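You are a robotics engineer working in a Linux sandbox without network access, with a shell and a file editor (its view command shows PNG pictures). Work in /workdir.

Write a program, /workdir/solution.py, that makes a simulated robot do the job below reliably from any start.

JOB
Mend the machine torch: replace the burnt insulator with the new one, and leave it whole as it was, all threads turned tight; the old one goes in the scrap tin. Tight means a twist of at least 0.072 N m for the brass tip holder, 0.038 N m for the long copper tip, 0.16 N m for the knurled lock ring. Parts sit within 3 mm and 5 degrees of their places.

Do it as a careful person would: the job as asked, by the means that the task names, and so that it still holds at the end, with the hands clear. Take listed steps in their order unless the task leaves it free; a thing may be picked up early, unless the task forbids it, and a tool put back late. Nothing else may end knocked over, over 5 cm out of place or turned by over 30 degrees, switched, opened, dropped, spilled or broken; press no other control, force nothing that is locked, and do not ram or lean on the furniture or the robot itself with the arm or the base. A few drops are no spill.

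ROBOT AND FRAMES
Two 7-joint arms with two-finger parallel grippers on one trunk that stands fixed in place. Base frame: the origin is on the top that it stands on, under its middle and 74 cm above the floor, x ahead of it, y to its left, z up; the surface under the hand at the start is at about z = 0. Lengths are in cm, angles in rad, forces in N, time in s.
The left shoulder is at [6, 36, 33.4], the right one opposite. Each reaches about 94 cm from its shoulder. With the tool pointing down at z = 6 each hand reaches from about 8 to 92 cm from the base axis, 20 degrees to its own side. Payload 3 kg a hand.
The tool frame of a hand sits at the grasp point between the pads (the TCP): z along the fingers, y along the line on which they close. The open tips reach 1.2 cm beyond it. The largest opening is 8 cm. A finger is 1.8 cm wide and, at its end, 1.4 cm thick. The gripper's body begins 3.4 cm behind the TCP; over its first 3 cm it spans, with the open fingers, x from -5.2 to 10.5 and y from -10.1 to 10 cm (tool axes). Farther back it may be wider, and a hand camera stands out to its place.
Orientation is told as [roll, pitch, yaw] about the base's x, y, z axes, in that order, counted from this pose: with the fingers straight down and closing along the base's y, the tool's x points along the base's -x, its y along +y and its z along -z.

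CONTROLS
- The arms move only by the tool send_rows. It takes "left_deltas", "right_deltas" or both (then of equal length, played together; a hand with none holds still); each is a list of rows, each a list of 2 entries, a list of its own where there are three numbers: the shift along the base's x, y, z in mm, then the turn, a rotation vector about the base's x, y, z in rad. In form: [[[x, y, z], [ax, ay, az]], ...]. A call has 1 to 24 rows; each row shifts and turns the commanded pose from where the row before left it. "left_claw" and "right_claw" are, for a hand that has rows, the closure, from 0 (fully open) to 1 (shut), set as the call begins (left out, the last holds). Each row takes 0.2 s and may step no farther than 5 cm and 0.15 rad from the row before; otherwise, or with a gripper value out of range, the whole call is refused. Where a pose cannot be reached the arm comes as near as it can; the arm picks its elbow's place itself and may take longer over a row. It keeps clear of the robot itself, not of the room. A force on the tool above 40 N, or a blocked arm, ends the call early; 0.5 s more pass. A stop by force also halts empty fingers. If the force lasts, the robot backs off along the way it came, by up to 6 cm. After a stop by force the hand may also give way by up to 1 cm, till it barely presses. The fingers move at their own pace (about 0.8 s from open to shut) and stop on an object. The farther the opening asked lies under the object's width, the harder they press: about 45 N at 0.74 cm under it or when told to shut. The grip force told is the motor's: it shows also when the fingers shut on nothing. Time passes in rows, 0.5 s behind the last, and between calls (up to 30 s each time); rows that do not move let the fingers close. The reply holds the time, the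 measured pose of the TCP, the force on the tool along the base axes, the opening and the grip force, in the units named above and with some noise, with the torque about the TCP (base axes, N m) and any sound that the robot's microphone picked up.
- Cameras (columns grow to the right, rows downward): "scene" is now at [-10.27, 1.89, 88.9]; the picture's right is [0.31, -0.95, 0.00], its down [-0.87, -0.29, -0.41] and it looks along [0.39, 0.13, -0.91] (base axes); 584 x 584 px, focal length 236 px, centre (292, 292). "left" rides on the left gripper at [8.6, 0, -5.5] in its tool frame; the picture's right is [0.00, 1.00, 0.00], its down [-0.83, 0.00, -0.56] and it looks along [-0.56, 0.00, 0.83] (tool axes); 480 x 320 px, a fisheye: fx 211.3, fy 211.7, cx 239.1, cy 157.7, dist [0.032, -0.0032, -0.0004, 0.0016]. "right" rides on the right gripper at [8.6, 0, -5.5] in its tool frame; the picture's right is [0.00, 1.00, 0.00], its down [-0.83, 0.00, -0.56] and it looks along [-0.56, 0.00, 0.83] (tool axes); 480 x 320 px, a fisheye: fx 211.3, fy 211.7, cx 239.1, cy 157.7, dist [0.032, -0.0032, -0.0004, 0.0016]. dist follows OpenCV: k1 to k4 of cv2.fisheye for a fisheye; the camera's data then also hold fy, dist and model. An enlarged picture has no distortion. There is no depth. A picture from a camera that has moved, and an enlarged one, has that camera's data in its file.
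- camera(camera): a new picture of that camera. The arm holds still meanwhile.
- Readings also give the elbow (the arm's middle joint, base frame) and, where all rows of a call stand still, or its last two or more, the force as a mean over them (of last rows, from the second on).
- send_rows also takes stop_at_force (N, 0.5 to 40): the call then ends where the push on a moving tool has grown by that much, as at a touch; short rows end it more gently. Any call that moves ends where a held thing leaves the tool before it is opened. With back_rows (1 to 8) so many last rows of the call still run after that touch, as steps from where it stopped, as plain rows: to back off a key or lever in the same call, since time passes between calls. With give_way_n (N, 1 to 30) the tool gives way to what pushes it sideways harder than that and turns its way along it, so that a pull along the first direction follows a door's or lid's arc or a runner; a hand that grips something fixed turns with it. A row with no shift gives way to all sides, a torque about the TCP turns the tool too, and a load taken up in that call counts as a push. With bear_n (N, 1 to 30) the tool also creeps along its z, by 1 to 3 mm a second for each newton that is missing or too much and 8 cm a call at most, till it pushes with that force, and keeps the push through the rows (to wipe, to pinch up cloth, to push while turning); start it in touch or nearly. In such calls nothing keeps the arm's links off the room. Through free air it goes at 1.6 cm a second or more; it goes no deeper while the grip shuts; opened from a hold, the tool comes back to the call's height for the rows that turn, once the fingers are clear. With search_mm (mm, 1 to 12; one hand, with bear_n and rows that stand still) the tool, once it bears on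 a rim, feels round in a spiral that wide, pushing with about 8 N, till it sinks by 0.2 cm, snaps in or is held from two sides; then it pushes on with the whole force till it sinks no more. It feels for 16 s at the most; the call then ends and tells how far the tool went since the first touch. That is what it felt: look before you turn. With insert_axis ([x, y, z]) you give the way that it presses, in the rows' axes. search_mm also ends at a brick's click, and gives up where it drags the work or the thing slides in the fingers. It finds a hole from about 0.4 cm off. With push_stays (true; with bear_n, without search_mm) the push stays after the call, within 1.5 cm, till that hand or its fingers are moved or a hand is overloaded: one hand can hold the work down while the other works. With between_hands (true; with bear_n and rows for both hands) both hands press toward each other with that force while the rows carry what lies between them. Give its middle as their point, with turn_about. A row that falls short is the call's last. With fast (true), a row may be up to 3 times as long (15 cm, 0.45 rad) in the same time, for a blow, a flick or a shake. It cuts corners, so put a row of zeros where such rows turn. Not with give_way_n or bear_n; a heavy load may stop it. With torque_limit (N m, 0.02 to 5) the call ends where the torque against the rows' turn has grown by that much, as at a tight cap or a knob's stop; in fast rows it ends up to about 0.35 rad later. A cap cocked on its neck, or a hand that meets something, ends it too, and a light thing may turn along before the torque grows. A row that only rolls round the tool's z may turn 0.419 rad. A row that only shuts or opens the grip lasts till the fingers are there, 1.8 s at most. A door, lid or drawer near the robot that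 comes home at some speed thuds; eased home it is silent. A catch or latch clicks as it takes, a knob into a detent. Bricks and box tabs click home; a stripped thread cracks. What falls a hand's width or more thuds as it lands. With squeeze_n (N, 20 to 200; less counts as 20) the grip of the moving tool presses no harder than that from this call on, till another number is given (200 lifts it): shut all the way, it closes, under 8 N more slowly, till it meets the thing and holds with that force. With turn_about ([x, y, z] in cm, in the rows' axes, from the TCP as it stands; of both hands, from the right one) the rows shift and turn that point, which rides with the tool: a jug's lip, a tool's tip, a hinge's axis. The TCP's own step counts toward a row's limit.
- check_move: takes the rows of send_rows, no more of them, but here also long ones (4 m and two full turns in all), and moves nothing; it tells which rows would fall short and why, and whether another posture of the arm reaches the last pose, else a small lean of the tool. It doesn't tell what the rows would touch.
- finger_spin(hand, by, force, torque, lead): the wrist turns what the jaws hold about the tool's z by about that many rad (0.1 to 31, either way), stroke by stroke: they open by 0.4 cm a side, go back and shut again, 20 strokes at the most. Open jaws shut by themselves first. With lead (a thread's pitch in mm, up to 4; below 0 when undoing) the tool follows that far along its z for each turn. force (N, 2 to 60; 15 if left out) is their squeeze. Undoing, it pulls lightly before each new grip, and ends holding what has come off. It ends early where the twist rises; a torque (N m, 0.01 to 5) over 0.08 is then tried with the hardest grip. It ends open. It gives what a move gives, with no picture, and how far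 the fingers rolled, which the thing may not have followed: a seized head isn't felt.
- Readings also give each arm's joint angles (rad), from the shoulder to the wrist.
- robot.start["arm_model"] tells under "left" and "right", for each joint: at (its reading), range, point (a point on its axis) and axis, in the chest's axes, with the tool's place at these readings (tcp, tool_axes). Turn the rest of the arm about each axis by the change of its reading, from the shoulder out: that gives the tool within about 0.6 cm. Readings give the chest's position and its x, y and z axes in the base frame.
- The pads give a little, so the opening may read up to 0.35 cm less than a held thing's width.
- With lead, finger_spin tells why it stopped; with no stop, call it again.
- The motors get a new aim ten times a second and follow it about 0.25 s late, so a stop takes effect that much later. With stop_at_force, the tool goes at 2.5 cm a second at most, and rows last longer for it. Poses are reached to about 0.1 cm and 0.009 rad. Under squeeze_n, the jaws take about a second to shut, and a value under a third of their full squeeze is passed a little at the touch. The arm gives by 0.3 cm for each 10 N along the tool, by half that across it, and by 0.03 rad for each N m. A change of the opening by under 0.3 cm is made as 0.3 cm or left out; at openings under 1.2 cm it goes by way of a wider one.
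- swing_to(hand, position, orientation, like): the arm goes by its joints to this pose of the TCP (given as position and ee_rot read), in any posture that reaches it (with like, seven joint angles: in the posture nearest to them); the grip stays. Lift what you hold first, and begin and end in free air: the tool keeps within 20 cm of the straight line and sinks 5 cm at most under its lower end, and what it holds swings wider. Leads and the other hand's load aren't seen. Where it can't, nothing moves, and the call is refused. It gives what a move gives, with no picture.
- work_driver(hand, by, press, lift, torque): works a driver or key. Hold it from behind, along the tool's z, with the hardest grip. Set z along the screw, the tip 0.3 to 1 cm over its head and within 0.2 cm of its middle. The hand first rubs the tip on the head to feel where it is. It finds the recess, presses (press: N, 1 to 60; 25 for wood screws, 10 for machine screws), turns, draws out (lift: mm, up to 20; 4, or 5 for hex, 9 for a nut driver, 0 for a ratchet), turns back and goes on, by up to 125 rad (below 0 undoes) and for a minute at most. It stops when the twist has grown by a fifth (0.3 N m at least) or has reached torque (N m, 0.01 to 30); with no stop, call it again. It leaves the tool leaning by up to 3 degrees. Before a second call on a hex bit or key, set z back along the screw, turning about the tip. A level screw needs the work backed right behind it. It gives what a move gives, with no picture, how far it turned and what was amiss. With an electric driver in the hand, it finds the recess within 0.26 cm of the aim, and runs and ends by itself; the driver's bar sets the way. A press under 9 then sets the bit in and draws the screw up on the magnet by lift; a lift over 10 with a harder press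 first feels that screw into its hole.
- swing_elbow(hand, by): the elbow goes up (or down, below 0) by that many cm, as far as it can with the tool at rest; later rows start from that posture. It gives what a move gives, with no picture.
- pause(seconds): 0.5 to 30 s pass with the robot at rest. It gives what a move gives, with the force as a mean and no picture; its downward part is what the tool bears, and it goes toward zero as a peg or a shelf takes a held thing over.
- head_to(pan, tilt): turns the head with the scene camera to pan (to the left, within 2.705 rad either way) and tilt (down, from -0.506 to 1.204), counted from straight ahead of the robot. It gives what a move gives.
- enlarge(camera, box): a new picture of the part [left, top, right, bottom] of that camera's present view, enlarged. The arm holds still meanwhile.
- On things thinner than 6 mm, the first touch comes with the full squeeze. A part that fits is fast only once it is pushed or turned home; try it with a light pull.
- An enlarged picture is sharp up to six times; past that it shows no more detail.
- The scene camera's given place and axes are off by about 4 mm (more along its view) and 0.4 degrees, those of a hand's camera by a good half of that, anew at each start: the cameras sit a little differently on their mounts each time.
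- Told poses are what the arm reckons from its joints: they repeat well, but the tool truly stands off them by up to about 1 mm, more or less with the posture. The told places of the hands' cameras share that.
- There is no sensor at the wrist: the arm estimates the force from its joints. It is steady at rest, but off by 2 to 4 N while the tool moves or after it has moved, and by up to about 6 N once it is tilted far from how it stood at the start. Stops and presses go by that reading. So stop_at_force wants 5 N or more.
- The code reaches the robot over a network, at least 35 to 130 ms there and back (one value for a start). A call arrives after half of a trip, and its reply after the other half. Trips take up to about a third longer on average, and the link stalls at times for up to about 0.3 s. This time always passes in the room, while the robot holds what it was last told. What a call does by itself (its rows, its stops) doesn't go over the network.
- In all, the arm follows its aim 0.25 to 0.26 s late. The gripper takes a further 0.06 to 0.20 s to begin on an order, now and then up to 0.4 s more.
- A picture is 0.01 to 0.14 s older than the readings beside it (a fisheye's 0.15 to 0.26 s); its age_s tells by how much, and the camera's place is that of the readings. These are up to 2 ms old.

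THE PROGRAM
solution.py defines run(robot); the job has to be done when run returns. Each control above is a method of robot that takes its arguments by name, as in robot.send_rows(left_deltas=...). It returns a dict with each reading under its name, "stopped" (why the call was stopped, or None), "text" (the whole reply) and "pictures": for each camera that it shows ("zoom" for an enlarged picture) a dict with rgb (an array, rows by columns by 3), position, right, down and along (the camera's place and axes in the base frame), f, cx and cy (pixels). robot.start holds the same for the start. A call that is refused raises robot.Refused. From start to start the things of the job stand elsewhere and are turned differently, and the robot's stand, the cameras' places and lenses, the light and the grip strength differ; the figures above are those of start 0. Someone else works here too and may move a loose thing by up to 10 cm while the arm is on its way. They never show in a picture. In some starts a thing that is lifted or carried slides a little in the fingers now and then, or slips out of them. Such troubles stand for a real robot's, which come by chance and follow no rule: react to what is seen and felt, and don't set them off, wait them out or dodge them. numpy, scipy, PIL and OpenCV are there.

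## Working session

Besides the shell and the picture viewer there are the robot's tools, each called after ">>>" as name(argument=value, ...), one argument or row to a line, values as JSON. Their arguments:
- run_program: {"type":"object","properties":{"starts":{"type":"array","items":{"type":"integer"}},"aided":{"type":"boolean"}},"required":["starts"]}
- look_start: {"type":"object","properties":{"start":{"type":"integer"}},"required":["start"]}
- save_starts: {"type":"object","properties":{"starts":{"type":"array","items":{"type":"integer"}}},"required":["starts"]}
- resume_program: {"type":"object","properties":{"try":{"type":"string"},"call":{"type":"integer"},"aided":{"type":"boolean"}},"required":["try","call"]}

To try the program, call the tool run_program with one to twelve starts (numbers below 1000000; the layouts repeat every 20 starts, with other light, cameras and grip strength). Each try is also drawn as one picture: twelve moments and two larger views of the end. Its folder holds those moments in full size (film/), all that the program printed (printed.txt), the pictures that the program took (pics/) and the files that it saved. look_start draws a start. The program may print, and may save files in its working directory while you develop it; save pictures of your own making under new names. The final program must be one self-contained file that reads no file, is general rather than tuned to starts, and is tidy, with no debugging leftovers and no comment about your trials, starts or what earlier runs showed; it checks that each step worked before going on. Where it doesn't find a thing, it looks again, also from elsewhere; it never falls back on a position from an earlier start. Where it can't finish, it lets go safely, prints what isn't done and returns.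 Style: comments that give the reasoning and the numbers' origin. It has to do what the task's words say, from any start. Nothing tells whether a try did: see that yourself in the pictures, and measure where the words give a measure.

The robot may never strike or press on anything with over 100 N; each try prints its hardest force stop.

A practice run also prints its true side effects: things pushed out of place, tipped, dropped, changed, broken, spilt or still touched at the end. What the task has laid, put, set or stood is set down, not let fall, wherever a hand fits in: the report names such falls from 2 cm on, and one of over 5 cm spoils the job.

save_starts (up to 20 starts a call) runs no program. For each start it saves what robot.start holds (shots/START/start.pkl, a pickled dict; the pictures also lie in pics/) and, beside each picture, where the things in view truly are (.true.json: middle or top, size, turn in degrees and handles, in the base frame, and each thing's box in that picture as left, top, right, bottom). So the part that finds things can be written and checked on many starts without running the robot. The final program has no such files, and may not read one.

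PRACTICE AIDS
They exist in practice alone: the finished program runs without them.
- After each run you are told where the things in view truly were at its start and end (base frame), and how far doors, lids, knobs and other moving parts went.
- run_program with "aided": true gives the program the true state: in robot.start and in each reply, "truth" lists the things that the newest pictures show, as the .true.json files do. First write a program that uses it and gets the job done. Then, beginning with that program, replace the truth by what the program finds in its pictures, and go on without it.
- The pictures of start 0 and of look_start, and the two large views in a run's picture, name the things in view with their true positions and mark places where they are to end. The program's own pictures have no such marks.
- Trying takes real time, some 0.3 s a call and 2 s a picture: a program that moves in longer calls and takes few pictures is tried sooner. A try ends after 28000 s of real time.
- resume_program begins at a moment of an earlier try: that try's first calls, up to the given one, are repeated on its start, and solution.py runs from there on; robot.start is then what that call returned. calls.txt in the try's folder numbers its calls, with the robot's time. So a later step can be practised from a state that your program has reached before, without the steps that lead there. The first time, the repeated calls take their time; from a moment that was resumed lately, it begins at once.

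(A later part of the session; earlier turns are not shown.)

```bash
cd /workdir && sed -n 330,640p dev/p4_job.py
```

```text
        if axis is UP:
            for pitch in (0.0, HIGH / 2, LOW, HIGH):
                yield foot + part.hold * UP, None, pitch, None, [(0.0, pitch)] if pitch else None, None
            return
        # A fallen part is gripped across its middle, and stood up by pitching the hand through a
        # quarter turn. For the table to allow that, the hand has to lean over its top end first.
        middle, top = foot + axis * part.height / 2, np.arctan2(axis[1], axis[0])
        steady = 0.7 * np.arctan(2 * part.radius / part.height)  # from this tilt it settles on its foot
        for side, pitch in ((1, LOW), (-1, HIGH), (1, 0.0)):
            upright = pitch + side * (np.pi / 2 + part.droop)
            end = next(p for p in np.linspace(upright, 0, 50) if hand_depth(p) < max(part.height / 2, 1.8))
            if abs(upright - end) < steady:
                yield middle, top + np.pi * (side > 0), pitch, None, [(0.0, end)], part.height / 2 - 0.2
        # Where there is no room for that, any grip will do to lay it where there is.
        for turn, pitch in [(turn, pitch) for pitch in (0.0, HIGH / 2, LOW) for turn in (0, 1, -1, 2)]:
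            widths = (part.height - 0.4, part.height + 0.3) if turn % 2 else None  # end to end
            if not widths or widths[1] + SPARE < 8:
                turn *= np.pi / 2
                yield middle, top + np.pi - turn, pitch, widths, [(0.0, pitch), (turn, LOW)], part.radius

    def move(self, part, next_arm):
        """Bring a part that next_arm cannot take as it is to a better spot, with whichever arm can."""
        fallen = self.places[part][1] is not UP
        for point, yaw, pitch, widths, series, hold in self.ways_to_move(part):
            for arm in sorted(self.arms, key=lambda a: a is not next_arm):
                poses = self.grips(arm, part, point, [(0.0, pitch)], yaw, widths and widths[1] + SPARE)
                if poses:
                    self.pick(arm, part, poses, widths)
                    if fallen:
                        arm.rise(self.stack + 3)  # it sticks out sideways
                    self.park(arm, next_arm, series, hold)
                    if fallen and not self.search(part):
                        raise Setback(f"the {part.name} has rolled away")
                    return
        raise Setback(f"no hand can get at the {part.name}")

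    def fetch(self, arm, part, series):
        """End with the part upright in that arm's hand, wherever it is now."""
        if part in self.on_torch:
            self.lift_off(part)
            if arm is self.main:
                return
            self.park(self.main, arm)
        for _ in range(4):
            foot, axis = self.places[part]
            poses = axis is UP and self.grips(arm, part, foot + part.hold * UP, series)
            if poses:
                return self.pick(arm, part, poses)
            self.move(part, arm)
        raise Setback(f"the {arm.side} hand cannot take the {part.name}")

    def look_at_tin(self, arm, yaw):
        """Find the tin again from just over it, or else from the overview: it is a loose thing."""
        self.travel(arm, pose(self.tin, TIN[2] + 4, yaw))
        nearby = self.tin + lattice(around(3, 1), around(3, 1), around(0.4, 0.2))
        if not self.find_tin([arm.look()], nearby):
            if not any(self.find_tin([view], self.table_places(self.leaflet)) for view in self.overview(arm)):
                raise Setback("the tin is nowhere to be seen")

    def grip_in_tin(self, arm, part):
        poses = self.grips(arm, part, at(self.tin, TIN_FLOOR + part.hold))
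        return poses[0] if poses else None

    # ---- threads

    def stroke_ends(self, thread):
        """The yaw at which the hand comes down round the part, and the other end of the longest
        stroke that has room and that the arm can make."""
        arm = self.main
        yaws = arm.heading(self.torch) - arm.sign * np.linspace(*thread.rolls, 25)
        grips = [thread.grip(self.torch, yaw, thread.tight) for yaw in yaws]
        things = self.things(but=TORCH) + self.body
        free = [self.room(p, things, thread.opening) > 2 for p in grips]
        spans = [(a, b) for a in range(25) for b in range(a + 5, 25) if all(free[a:b + 1])]
        while spans:
            a, b = max(spans, key=lambda span: span[1] - span[0])
            way = [pose(self.torch, self.stack + 4, yaws[a]), raised(grips[a], self.stack + 4)]
            if arm.can(way + grips[a:b:3] + [grips[b]]):
                return yaws[a], yaws[b]
            spans = [(c, d) for c, d in spans if max(abs(c - a), abs(d - b)) > 2]
        raise Setback(f"there is no room to turn the {thread.part.name}")

    def engage(self, thread, z):
        """Come down round the part from above. Returns the lowest and highest yaw of a stroke."""
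        arm = self.main
        self.over_torch(arm)
        entry, far = self.stroke_ends(thread)
        grip = thread.grip(self.torch, entry, z)
        arm.go(pose(self.torch, self.stack + 4, entry))
        arm.go(raised(grip, self.stack + 4))
        if arm.lower(grip[2], 15, thread.opening) > 0.6:
            raise Setback(f"something is in the way of the {thread.part.name}")
        return np.sort([entry, far])

    def disengage(self, thread, ends):
        """Leave the part the way the hand came in."""
        arm = self.main
        entry = ends[::-arm.sign][0]
        arm.open(thread.opening)
        self.swing_back(thread, entry, thread.loose)
        arm.rise(self.stack + 4, step=2.5)
        arm.go(pose(self.torch, arm.aim[2], entry))

    def swing_back(self, thread, yaw, z):
        """Open the fingers and sweep round to that yaw."""
        arm = self.main
        arm.follow([arm.aim] + thread.sweep(self.torch, [arm.aim[3], yaw], z), thread.opening)

    def comes_free(self):
        """Pull by 0.3, which is 10 N: a free part lets the hand rise by that, a thread by half at most."""
        arm = self.main
        held, before = arm.aim, arm.pos[2]
        arm.play([raised(held, held[2] + 0.3)] * 2)
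        free = arm.pos[2] - before > 0.17
        arm.play([held])
        return free

    def undo(self, thread):
        """Unscrew the part until it comes free, and keep hold of it. Returns the strokes' ends."""
        arm = self.main
        ends = self.engage(thread, thread.tight)
        stroke = (ends[1] - ends[0]) / TURN
        for turns in np.arange(0, thread.turns + 3, stroke):
            z = min(thread.tight + turns * thread.lead, thread.loose)
            self.swing_back(thread, ends[0], z)
            arm.shut(30)  # the jaws then pass 0.4 N m on the holder and 0.8 on the ring
            arm.expect(thread.part)
            arm.play(thread.sweep(self.torch, ends, z, stroke * thread.lead))
            if turns + stroke > thread.turns - 0.6 and self.comes_free():
                return ends
        raise Setback(f"the {thread.part.name} does not come undone")

    def tighten(self, thread, ends, turns):
        """Screw the part home; turns of it are done.

        The jaws serve as a torque wrench. At 20 N they ride up the corners of the holder's
        hexagon at 0.25 N m and those of the ring's knurl at 0.55, over three times what is asked
        and half of what the threads stand. So the last turn goes row by row until they open.
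        """
        arm = self.main
        stroke = (ends[1] - ends[0]) / TURN
        for turns in np.arange(turns, thread.turns + 3, stroke):
            z = max(thread.loose - turns * thread.lead, thread.tight + 0.05)
            self.swing_back(thread, ends[1], z)
            arm.shut(20)
            arm.expect(thread.part)
            # Aiming 0.1 low presses the part with 3 N, so that its thread takes.
            poses = thread.sweep(self.torch, ends[::-1], z - 0.1, -stroke * thread.lead * (turns < thread.turns))
            quick = int(np.clip((thread.turns - 0.7 - turns) / stroke, 0, 1) * len(poses))
            arm.play(poses[:quick])
            narrowest = arm.width
            for p in poses[quick:]:
                if not arm.play([p]):
                    break
                narrowest = min(narrowest, arm.width)
                if arm.width > narrowest + 0.07:  # half the way from a flat to a corner of the knurl
                    return
        raise Setback(f"the {thread.part.name} does not come tight")

    # ---- the steps

    def survey(self, _):
        left = self.arms[0]
        self.rest(left)
        self.look_round()
        if not self.search(NEW):
            raise Setback(f"the {NEW.name} is nowhere to be seen")
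        # The slanted hand needs room in front of its own base, so the farther arm works the
        # torch. The left one is preferred by 6: it has no wall beside its elbow.
        self.helper, self.main = sorted(self.arms, key=lambda a: a.reach(self.torch) + 6 * (a is left))
        for arm in (self.helper, self.main):
            self.calibrate(arm)
        self.feel_axis()

    def unscrew(self, thread):
        self.disengage(thread, self.undo(thread))

    def take_off(self, part):
        """The part waits on the table, or stays where it has landed."""
        if part in self.on_torch:
            self.lift_off(part)
            self.park(self.main, self.main)

    def scrap(self, part):
        """Lay the part on the tin's floor and see that it lies there."""
        if part not in self.places or slab(self.tin, TIN)(self.places[part][0]) > 0:
            arm = next((a for a in (self.main, self.helper) if self.grip_in_tin(a, part) is not None), None)
            if arm is None:
                raise Setback("no hand can get into the tin")
            self.fetch(arm, part, ONCE)
            goal = self.grip_in_tin(arm, part)
            if goal is not None:
                self.look_at_tin(arm, goal[3])
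            if goal is None or np.linalg.norm(self.tin[:2] - goal[:2]) > 1.5:
                raise Setback("the tin is not where it was")
            self.set_down(arm, pose(self.tin, *goal[2:]))
            self.look_at_tin(arm, goal[3])
            foot = self.places[part][0]
            score, foot, _ = fit_upright(arm.zoom(part, foot, 2.0), part, foot, 2.0)
            if score < SEEN or slab(self.tin, TIN)(foot) > 0:
                raise Setback(f"the {part.name} is not seen in the tin")

    def put_on(self, part):
        """Lower the part over the stem onto its seat; the holder also takes its thread."""
        arm = self.main
        self.fetch(arm, part, TWICE)
        height = self.stack + part.hang + 1.5
        self.travel(arm, pose(self.torch, height, arm.heading(self.torch)))
        ends = np.sort(self.stroke_ends(HOLDER_THREAD))[::-1] if part is HOLDER else [arm.aim[3]]
        arm.go(pose(self.torch, height, ends[0]))
        arm.centre(pose(self.torch - arm.offset * tool_axes(ends[0], 0)[:2, 0], height - 1, ends[0]))
        # A part that meets a rim stops 1.4 or more over its seat; 14 N is less than the grip holds.
        if arm.lower(part.seat + part.hold - 0.1, 14) > 1.0:
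            raise Setback(f"the {part.name} does not go down onto its seat")
        if part is HOLDER:
            arm.play(HOLDER_THREAD.sweep(self.torch, ends, arm.aim[2], -0.08))
            if self.comes_free():
                raise Setback(f"the {part.name} does not take its thread")
        arm.open(part.opening)
        self.on_torch.add(part)
        arm.rise(self.stack + 3)
        if not self.sits(part, part.seat, 0.55):  # a picture tells the height to 0.3
            raise Setback(f"the {part.name} is not seen on its seat")

    def screw_home(self, thread):
        """A jammed thread feels tight too, but leaves its part too high."""
        ends = self.engage(thread, thread.loose)
        self.tighten(thread, ends, thread.started)
        self.disengage(thread, ends)
        rise = thread.loose - thread.tight
        if not self.sits(thread.part, thread.home, 0.6 * rise):
            raise Setback(f"the {thread.part.name} is tight but not seen to be home")

    def tighten_tip(self, _):
        """The tip was never undone; a short turn with the pads slipping on it makes sure of it."""
        arm = self.main
        self.over_torch(arm)
        arm.lower(TIP_GRIP, 10, 2.4)
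        arm.shut(20)
        if not 0.7 < arm.width < 1.1:
            raise Setback("the tip is not in its holder")
        arm.play(line(arm.aim, arm.aim - [0, 0, 0, 0.4, 0], turn=0.05))
        arm.open()
        arm.rise(self.stack + 3)

    def steps(self):
        return [("find the things", self.survey, None),
                ("undo the lock ring", self.unscrew, RING_THREAD),
                ("take off the nozzle", self.take_off, NOZZLE),
                ("take off the tip holder", self.take_off, HOLDER),
                ("take off the gas diffuser", self.take_off, DIFFUSER),
                ("scrap the burnt insulator", self.scrap, OLD),
                ("fit the new insulator", self.put_on, NEW),
                ("fit the gas diffuser", self.put_on, DIFFUSER),
                ("fit the tip holder", self.put_on, HOLDER),
                ("tighten the tip holder", self.screw_home, HOLDER_THREAD),
                ("tighten the tip", self.tighten_tip, None),
                ("fit the nozzle", self.put_on, NOZZLE),
                ("tighten the lock ring", self.screw_home, RING_THREAD),
                ("clear the hands", lambda _: self.rest(self.main), None)]

    # ---- setbacks

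    def withdraw(self):
        """Put down what is held, open the fingers and draw the hand back."""
        arm = self.active
        if arm.load:
            arm.rise(self.stack + arm.load.hang + 1.5, step=1.0)
            self.park(arm, arm)
        if not arm.opening:
            arm.open()
        arm.rise(max(self.stack + 3, min(arm.aim[2] + 4, 42)), step=2.5)
        self.rest(arm)

    def recover(self, part):
        """Withdraw, and find out where the part is now, if the step is about a loose part."""
        arm = self.active
        loose = isinstance(part, Part)
        # What slips right over the stem mostly falls back onto it.
        on_stem = loose and not (arm.load or part in self.on_torch) and gap(arm.aim, pose(self.torch, *arm.aim[2:])) < 1.5
        self.withdraw()
        if loose:
            self.places.pop(part, None)
            self.on_torch.add(part)
            if not (on_stem and self.sits(part, part.seat, 0.8)) and self.search(part):
                self.on_torch.remove(part)

    def insist(self, step, subject):
        """Repeat a step until it has worked. Returns the last setback if it never does."""
        setback = None
        for _ in range(TRIES):
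            try:
                if setback:
                    self.recover(subject)
                return step(subject)
            except (Setback, self.robot.Refused) as why:
                setback = why
        return setback


def run(robot):
    job = Job(robot)
    steps = job.steps()
    for k, (_, step, subject) in enumerate(steps):
        setback = job.insist(step, subject)
        if setback:
            job.insist(lambda _: job.withdraw(), None)
            print(f"Stopped, as {setback}. Not done: {', '.join(name for name, *_ in steps[k:])}.")
            return
    print("The torch is mended and tight, and the burnt insulator is in the tin.")
```

```bash
cd /workdir && cat dev/trailer.py dev/hooks.py dev/tweak.py dev/sum.py dev/lg.sh dev/pk.py; ls runs | tail -30
```

```text
# ======== DEV ONLY
import sys, pickle, time; sys.path.insert(0, '/workdir/dev')
from wrap import Proxy
import hooks
_run = run
def run(robot):
    robot = Proxy(robot)
    hooks.install(globals(), robot)
    _run(robot)
import pickle, time, numpy as np, functools
def install(G, robot):
    Job, Arm = G['Job'], G['Arm']
    def short(v):
        if isinstance(v,(G['Part'],)): return v.name.split()[0]
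        if isinstance(v,G['Thread']): return v.part.name
        if isinstance(v,Arm): return v.side[0]
        if isinstance(v,G['View']): return 'V'
        if isinstance(v,np.ndarray): return str(v.round(2).tolist()).replace(' ','') if v.size<7 else 'A'
        if isinstance(v,(list,tuple)): return '('+','.join(short(x) for x in v)+')' if len(v)<4 else 'L'+short(v[0])
        if isinstance(v,(float,np.floating)): return f'{v:.2f}'
        if callable(v): return v.__name__
        return str(v)
    def trace(owner,name,get,put,pre=False,skip=1):
        f=get(owner,name)
        @functools.wraps(f)
        def g(*a,**k):
            if pre: robot.note('>>',name,*[short(x) for x in a[skip:]])
            try: r=f(*a,**k)
            except Exception as e:
                robot.note('!!',name,type(e).__name__,e); raise
            if not pre: robot.note(name,*[short(x) for x in a[skip:]],'->',short(r))
            return r
        put(owner,name,g)
    for n in 'survey calibrate feel_axis search pick lift_off set_down park move insist recover scrap put_on undo tighten tighten_tip engage'.split():
        if hasattr(Job,n): trace(Job,n,getattr,setattr,True)
    for n in 'grips sits comes_free stroke_ends'.split(): trace(Job,n,getattr,setattr)
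    trace(Arm,'untwist',getattr,setattr,True); trace(Arm,'lower',getattr,setattr)
    for n in ('fit_upright','fit_fallen','level','locate'): trace(G,n,dict.get,dict.__setitem__)
    view=Arm.view
    def v(self,picture):
        pickle.dump((picture,self.pos,self.axes,self.width,dict(robot.truth),self.eye_error,self.wood),open(f'v{robot.n:03d}.pkl','wb'))
        return view(self,picture)
    Arm.view=v
    fa=Job.feel_axis
    def f(self):
        t=self.torch.copy(); fa(self); robot.note('AXIS',t.round(2),self.torch.round(2),[a.eye_error.round(2) for a in self.arms])
    Job.feel_axis=f
    try:
        import tweak; tweak.install(G,robot)
    except ImportError: pass
# practice only: made-up slips to exercise the recovery code
import numpy as np
MODE=dict(slip=1.0, absent=0.25)
def install(G, robot):
    Job, Arm = G['Job'], G['Arm']
    rng=np.random.default_rng(int(np.sum(robot.start['pictures']['left']['rgb'].astype(np.int64))))
    st=dict(left=None)
    absent=rng.random()<MODE['absent']
    insist=Job.insist
    def ins(self,step,subject):
        st['left']=None
        if isinstance(subject,G['Part']):
            if absent and subject in self.on_torch:
                robot.note('ABSENT search',subject.name,[round(float(s[0]),2) for s in self.sightings(subject)])
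            if rng.random()<MODE['slip']: st['left']=int(rng.integers(3,22))
        r=insist(self,step,subject)
        if absent and isinstance(subject,G['Part']) and subject not in self.on_torch and not r:
            robot.note('ABSENT sits',subject.name); self.sits(subject,subject.seat,0.8)
        return r
    Job.insist=ins
    play=Arm.play
    def pl(self,poses,opening=None,**o):
        if self.load and st['left'] is not None and not o:
            if st['left']>=len(poses): st['left']-=len(poses)
            else:
                k=st['left']; st['left']=None
                if k>1: play(self,poses[:k-1])
                part=self.load; self.load=None
                robot.note('SLIP',part.name,self.aim.round(1))
                play(self,poses[max(k-1,0):k+3],self.width+0.5)
                self.load=part; self.shut()
                return play(self,poses[k+3:])
        return play(self,poses,opening,**o)
    Arm.play=pl
import re,sys,glob,numpy as np
# one-line health summary per run + anomalies
for run in sorted(glob.glob(f'/workdir/runs/{sys.argv[1]}*'),key=lambda s:int(s.split('start')[1])):
    L=open(run+'/log.txt').read().split('\n'); odd=[]; ey=[]; ax=''; ins=[]; lv=[]; fits=[]; tr={}; last=''; picks=[]; loc=[]
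    for i,l in enumerate(L):
        for m in re.finditer(r'(\w+)\[([-\d.]+),([-\d.]+),([-\d.]+)\] y(-?\d+) t(\d+)',l): tr[m[1]]=[float(v) for v in m.groups()[1:]]
        m=re.search(r'^\d+ \w+ r .*E\[([^]]*)\]',l)
        if m: ey.append(float(m[1].split(',')[1]))
        if l.startswith('# AXIS') and not ax and 'noz' in tr:
            v=re.findall(r'\[([^]]*)\]',l); ax=str((10*(np.array(v[1].split(),float)-tr['noz'][:2])).round(1))
        m=re.match(r'# lower [\d.]+ 14 -> (.*)',l)
        if m: ins.append(m[1])
        m=re.match(r'# level .* -> \((.*)',l)
        if m: lv.append(m[1][:4])
        m=re.match(r'# fit_upright .* -> \(([-\d.]+),',l)
        if m: fits.append(float(m[1]))
        m=re.match(r'# locate .*,([\d.]+)\)$',l)
        if m: loc.append(float(m[1]))
        if l.startswith('# !!') and l.split()[3:]!=last: odd.append(f'L{i} '+l[5:110]); last=l.split()[3:]
        if not l.startswith('#'):
            last=''
            if 'check_' not in l and re.search('out of reach|leant|blocked|thud|crack|left the tool|40 N|slid|sound',l): odd.append(l.split()[0]+' '+re.sub(r'^.*Q\[[^]]*\] *','',l)[:130])
    cnt=lambda k:sum(l.startswith('# >> '+k) for l in L)
    print(run.split('/')[-1],'axis',ax,'Ey',min(ey),'ins',' '.join(ins),'lv',' '.join(lv),'fit',min(fits or [0]),'loc',min(loc or [0]),'picks',cnt('pick'),'srch',cnt('search'),'untw',cnt('untwist'))
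    for o in odd[:8]: print('    ',o)
#!/bin/bash
# compact log view: lg.sh RUNPREFIX [keepT]
cd /workdir/runs/$1 2>/dev/null || cd /workdir/runs/$1*/
X='s/zzzz//'; for k in T E Q; do case "$2" in *$k*) ;; *) X="$X; s/ $k\[[^]]*\]//";; esac; done
grep -vE '^[0-9]+ (camera|enlarg|check_) [lr] +(camera|box|$)' log.txt | sed -E "s/ e\[[^,]*,[^,]*,([^]]*)\]/ y\1/; $X; s/send_r //; s/stopped in row ([0-9]+) \([a-z]* hand\): (.{0,42}).{0,88}/STOP\1:\2/; s/squeeze_n=[0-9]*//; s/ tip\[[^]]*\] y[-0-9]* t[0-9]*//; s/  +/ /g" | cut -c1-230
import sys,glob,pickle
from PIL import Image, ImageDraw
# pk.py out cols size glob...
out,cols,sz=sys.argv[1],int(sys.argv[2]),int(sys.argv[3]); fs=[f for g in sys.argv[4:] for f in sorted(glob.glob(g))]
ims=[Image.fromarray(pickle.load(open(f,'rb'))[0]['rgb']) for f in fs]
ims=[i.resize((sz,int(i.height*sz/i.width)),Image.LANCZOS) for i in ims]; h=max(i.height for i in ims)
W=Image.new('RGB',(sz*cols,h*((len(ims)+cols-1)//cols)))
for k,(i,f) in enumerate(zip(ims,fs)):
    ImageDraw.Draw(i).text((3,3),f.split('start')[-1][:-4],fill=(255,255,0)); W.paste(i,((k%cols)*sz,(k//cols)*h))
W.save(out)
021_start25
021_start26
021_start27
021_start28
021_start29
021_start30
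021_start5
022_start5
023_start4
024_start0
024_start4
025_start4
026_start41
026_start42
026_start43
026_start45
026_start46
026_start47
026_start48
026_start53
026_start54
026_start55
026_start57
026_start58
027_start60
027_start62
027_start66
027_start69
027_start74
027_start78
```

```bash
cd /workdir && mkdir -p dev/v2 && cp dev/p?_*.py dev/v2/ && cat dev/wrap.py | head -80; for s in 60 62 66 69 74 78; do echo "== $s"; grep -E '^# (ABSENT|SLIP|>> insist|>> recover|sits|level)' runs/027_start$s/log.txt | cut -c1-140 | head -60; done
```

```text
import pickle, time, numpy as np
SKIP=('left_','right_','chest','head','time_s','left joints','right joints','taken')
SHORT={'new insulator':'new','gas diffuser':'dif','long copper nozzle':'noz','brass tip holder':'hol','long copper tip':'tip','knurled lock ring':'ring','burnt insulator':'old','scrap tin':'tin','torch leaflet':'leaf','mug':'mug'}
class Proxy:
    def __init__(s,robot,n=0):
        s._r=robot; s.start=robot.start; s.Refused=robot.Refused; s.n=n; s.f=open('log.txt','w'); s.truth={}; s._truth(robot.start)
    def _truth(s,r):
        out=[]
        for t in r.get('truth') or []:
            if 'centre' in t:
                k=SHORT.get(t['name'],t['name']); o=s.truth.get(k)
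                if o is None or (o['centre'],o['yaw'],o['tilt'])!=(t['centre'],t['yaw'],t['tilt']): out.append(f"{k}{t['centre']} y{t['yaw']:.0f} t{t['tilt']}")
                s.truth[k]=t
        return ' '.join(out).replace(', ',',')
    def note(s,*a): print('#',*a,file=s.f,flush=True)
    def __getattr__(s,name):
        def call(**kw):
            r=getattr(s._r,name)(**kw); s.n+=1
            h='left' if 'left_deltas' in kw or kw.get('hand')=='left' or kw.get('camera')=='left' else 'right'
            o={k:(round(v,2) if isinstance(v,float) else v) for k,v in kw.items() if not k.endswith(('_deltas','_claw')) and k not in('hand','like')}
            line=f"{s.n} {name[:6]} {h[0]}"
            if h+'_position' in r and name not in('camera','enlarge','check_move'):
                f=lambda k:str(r[h+k]).replace(', ',',')
                line+=f" t{r['time_s']} p{f('_position')} e{f('_ee_rot')} F{f('_contact_force')} T{f('_torque')} w{r[h+'_width']} g{r[h+'_finger_force']} E{[round(v) for v in r[h+'_elbow']]} Q{[round(v,1) for v in r[h+'_joint angles']]}".replace(', ',',')
            ex=[l[:160] for l in r['text'].split('\n') if not l.startswith(SKIP) and name!='enlarge']
            print(line,' '.join(f'{k}={v}' for k,v in o.items()),'|'.join(ex),s._truth(r),file=s.f,flush=True)
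            return r
        return call
== 60
# >> insist survey None
# >> insist unscrew lock ring
# ABSENT search nozzle []
# >> insist take_off nozzle
# SLIP nozzle [32.  -2.  18.1 -1.   0. ]
# >> recover nozzle
# level nozzle [32.03,-2.0] -> (5.42,0.78)
# sits nozzle 5.40 0.80 -> True
# >> recover nozzle
# >> recover nozzle
# >> recover nozzle
# >> recover nozzle
# >> recover nozzle
# >> recover nozzle
# >> insist <lambda> None
# >> recover None
# >> recover None
== 62
# >> insist survey None
# >> insist unscrew lock ring
# ABSENT search nozzle []
# >> insist take_off nozzle
# SLIP nozzle [27.1 -7.1 20.  -1.1  0. ]
# >> recover nozzle
# level nozzle [27.1,-7.05] -> (5.45,0.75)
# sits nozzle 5.40 0.80 -> True
# >> recover nozzle
# >> recover nozzle
# ABSENT sits nozzle
# level nozzle [27.1,-7.05] -> (4.70,0.12)
# level nozzle [27.1,-7.05] -> (4.64,0.07)
# level nozzle [27.1,-7.05] -> (4.49,0.08)
# sits nozzle 5.40 0.80 -> False
# ABSENT search tip holder []
# >> insist take_off tip
# SLIP tip holder [39.  19.  17.  -1.3  0. ]
# >> recover tip
# ABSENT sits tip holder
== 66
# >> insist survey None
# >> insist unscrew lock ring
# >> insist take_off nozzle
# SLIP nozzle [ 26.9 -12.   19.1  -1.2   0. ]
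# >> recover nozzle
# level nozzle [26.91,-12.05] -> (5.30,0.78)
# sits nozzle 5.40 0.80 -> True
# >> recover nozzle
# >> insist take_off tip
# SLIP tip holder [ 29.5 -12.8  15.   -1.4   0. ]
# >> recover tip
# >> insist take_off gas
# >> recover gas
# >> insist scrap burnt
# >> recover burnt
# >> recover burnt
# >> recover burnt
# >> recover burnt
# >> recover burnt
# >> recover burnt
# >> recover burnt
# >> insist <lambda> None
== 69
# >> insist survey None
# >> insist unscrew lock ring
# >> insist take_off nozzle
# SLIP nozzle [32.1 -2.  20.  -1.   0. ]
# >> recover nozzle
# level nozzle [32.03,-2.05] -> (5.36,0.75)
# sits nozzle 5.40 0.80 -> True
# >> recover nozzle
# >> insist take_off tip
# SLIP tip holder [ 34.  -16.    9.5  -1.1   0. ]
# >> insist take_off gas
# >> recover gas
# >> insist scrap burnt
# >> recover burnt
# >> recover burnt
# >> insist put_on new
# >> recover new
# SLIP new insulator [ 29.  -24.7  13.9  -1.1   0. ]
# >> recover new
# >> recover new
# >> recover new
# >> recover new
# >> recover new
# >> recover new
# >> insist <lambda> None
== 74
# >> insist survey None
# >> insist unscrew lock ring
# ABSENT search nozzle []
# >> insist take_off nozzle
# SLIP nozzle [32.  -7.1 25.9 -1.   0. ]
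# >> recover nozzle
# level nozzle [32.0,-7.01] -> (5.33,0.75)
# sits nozzle 5.40 0.80 -> True
# ABSENT sits nozzle
# level nozzle [32.0,-7.01] -> (4.55,0.07)
# level nozzle [32.0,-7.01] -> (4.55,0.06)
# level nozzle [32.0,-7.01] -> (6.74,0.09)
# sits nozzle 5.40 0.80 -> False
# ABSENT search tip holder [0.31]
# >> insist take_off tip
# SLIP tip holder [32.  -7.  13.3  0.2  0. ]
# >> recover tip
# level tip [32.0,-7.01] -> (10.17,0.70)
# sits tip 10.15 0.80 -> True
# ABSENT sits tip holder
# level tip [32.0,-7.01] -> (9.57,0.13)
# level tip [32.0,-7.01] -> (9.54,0.14)
# level tip [32.0,-7.01] -> (9.45,0.07)
# sits tip 10.15 0.80 -> False
# ABSENT search gas diffuser [0.49, 0.4, 0.58, 0.53, 0.47, 0.45, 0.31, 0.45, 0.54, 0.35, 0.52, 0.59, 0.41, 0.56, 0.35, 0.58, 0.55, 0.45]
# >> insist take_off gas
# SLIP gas diffuser [34.6 -8.  15.  -1.   0. ]
# >> recover gas
# ABSENT sits gas diffuser
# level gas [32.0,-7.01] -> (7.03,0.34)
# level gas [32.0,-7.01] -> (7.00,0.40)
# level gas [32.0,-7.01] -> (7.00,0.41)
# sits gas 8.00 0.80 -> False
# ABSENT search burnt insulator [0.51, 0.49, 0.3, 0.49, 0.52, 0.47, 0.13, 0.34, 0.27, 0.56, 0.3, 0.15, 0.42, 0.7, 0.55, 0.24, 0.6, 0.51]
# >> insist scrap burnt
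# SLIP burnt insulator [32.  -7.  12.1 -1.   0. ]
# >> recover burnt
# level burnt [32.0,-7.01] -> (7.14,0.61)
# sits burnt 7.00 0.80 -> True
# ABSENT sits burnt insulator
# level burnt [32.0,-7.01] -> (6.03,0.37)
# level burnt [32.0,-7.01] -> (6.00,0.38)
# level burnt [32.0,-7.01] -> (6.06,0.39)
# sits burnt 7.00 0.80 -> False
# >> insist put_on new
# SLIP new insulator [ 17.9 -13.4   9.7  -0.    0. ]
# >> recover new
# level new [32.0,-7.01] -> (7.11,0.57)
# sits new 7.00 0.55 -> True
# >> insist put_on gas
# >> recover gas
# level gas [32.0,-7.01] -> (7.09,0.27)
# level gas [32.0,-7.01] -> (7.00,0.34)
# level gas [32.0,-7.01] -> (7.12,0.35)
# sits gas 8.00 0.80 -> False
# >> recover gas
# >> recover gas
# >> recover gas
# >> recover gas
# >> recover gas
== 78
# >> insist survey None
# >> insist unscrew lock ring
# >> insist take_off nozzle
# SLIP nozzle [27.   3.1 18.1 -1.   0. ]
# >> recover nozzle
# level nozzle [26.95,3.0] -> (5.36,0.79)
# sits nozzle 5.40 0.80 -> True
# >> recover nozzle
# >> insist take_off tip
# SLIP tip holder [26.9  3.  15.  -1.3  0. ]
# >> recover tip
# >> insist take_off gas
# >> recover gas
# >> insist scrap burnt
# >> recover burnt
# >> insist put_on new
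# >> recover new
# SLIP new insulator [ 22.5 -12.3  12.   -0.7   0. ]
# >> recover new
# >> recover new
# >> recover new
# >> recover new
# >> recover new
# >> recover new
# >> insist <lambda> None
```

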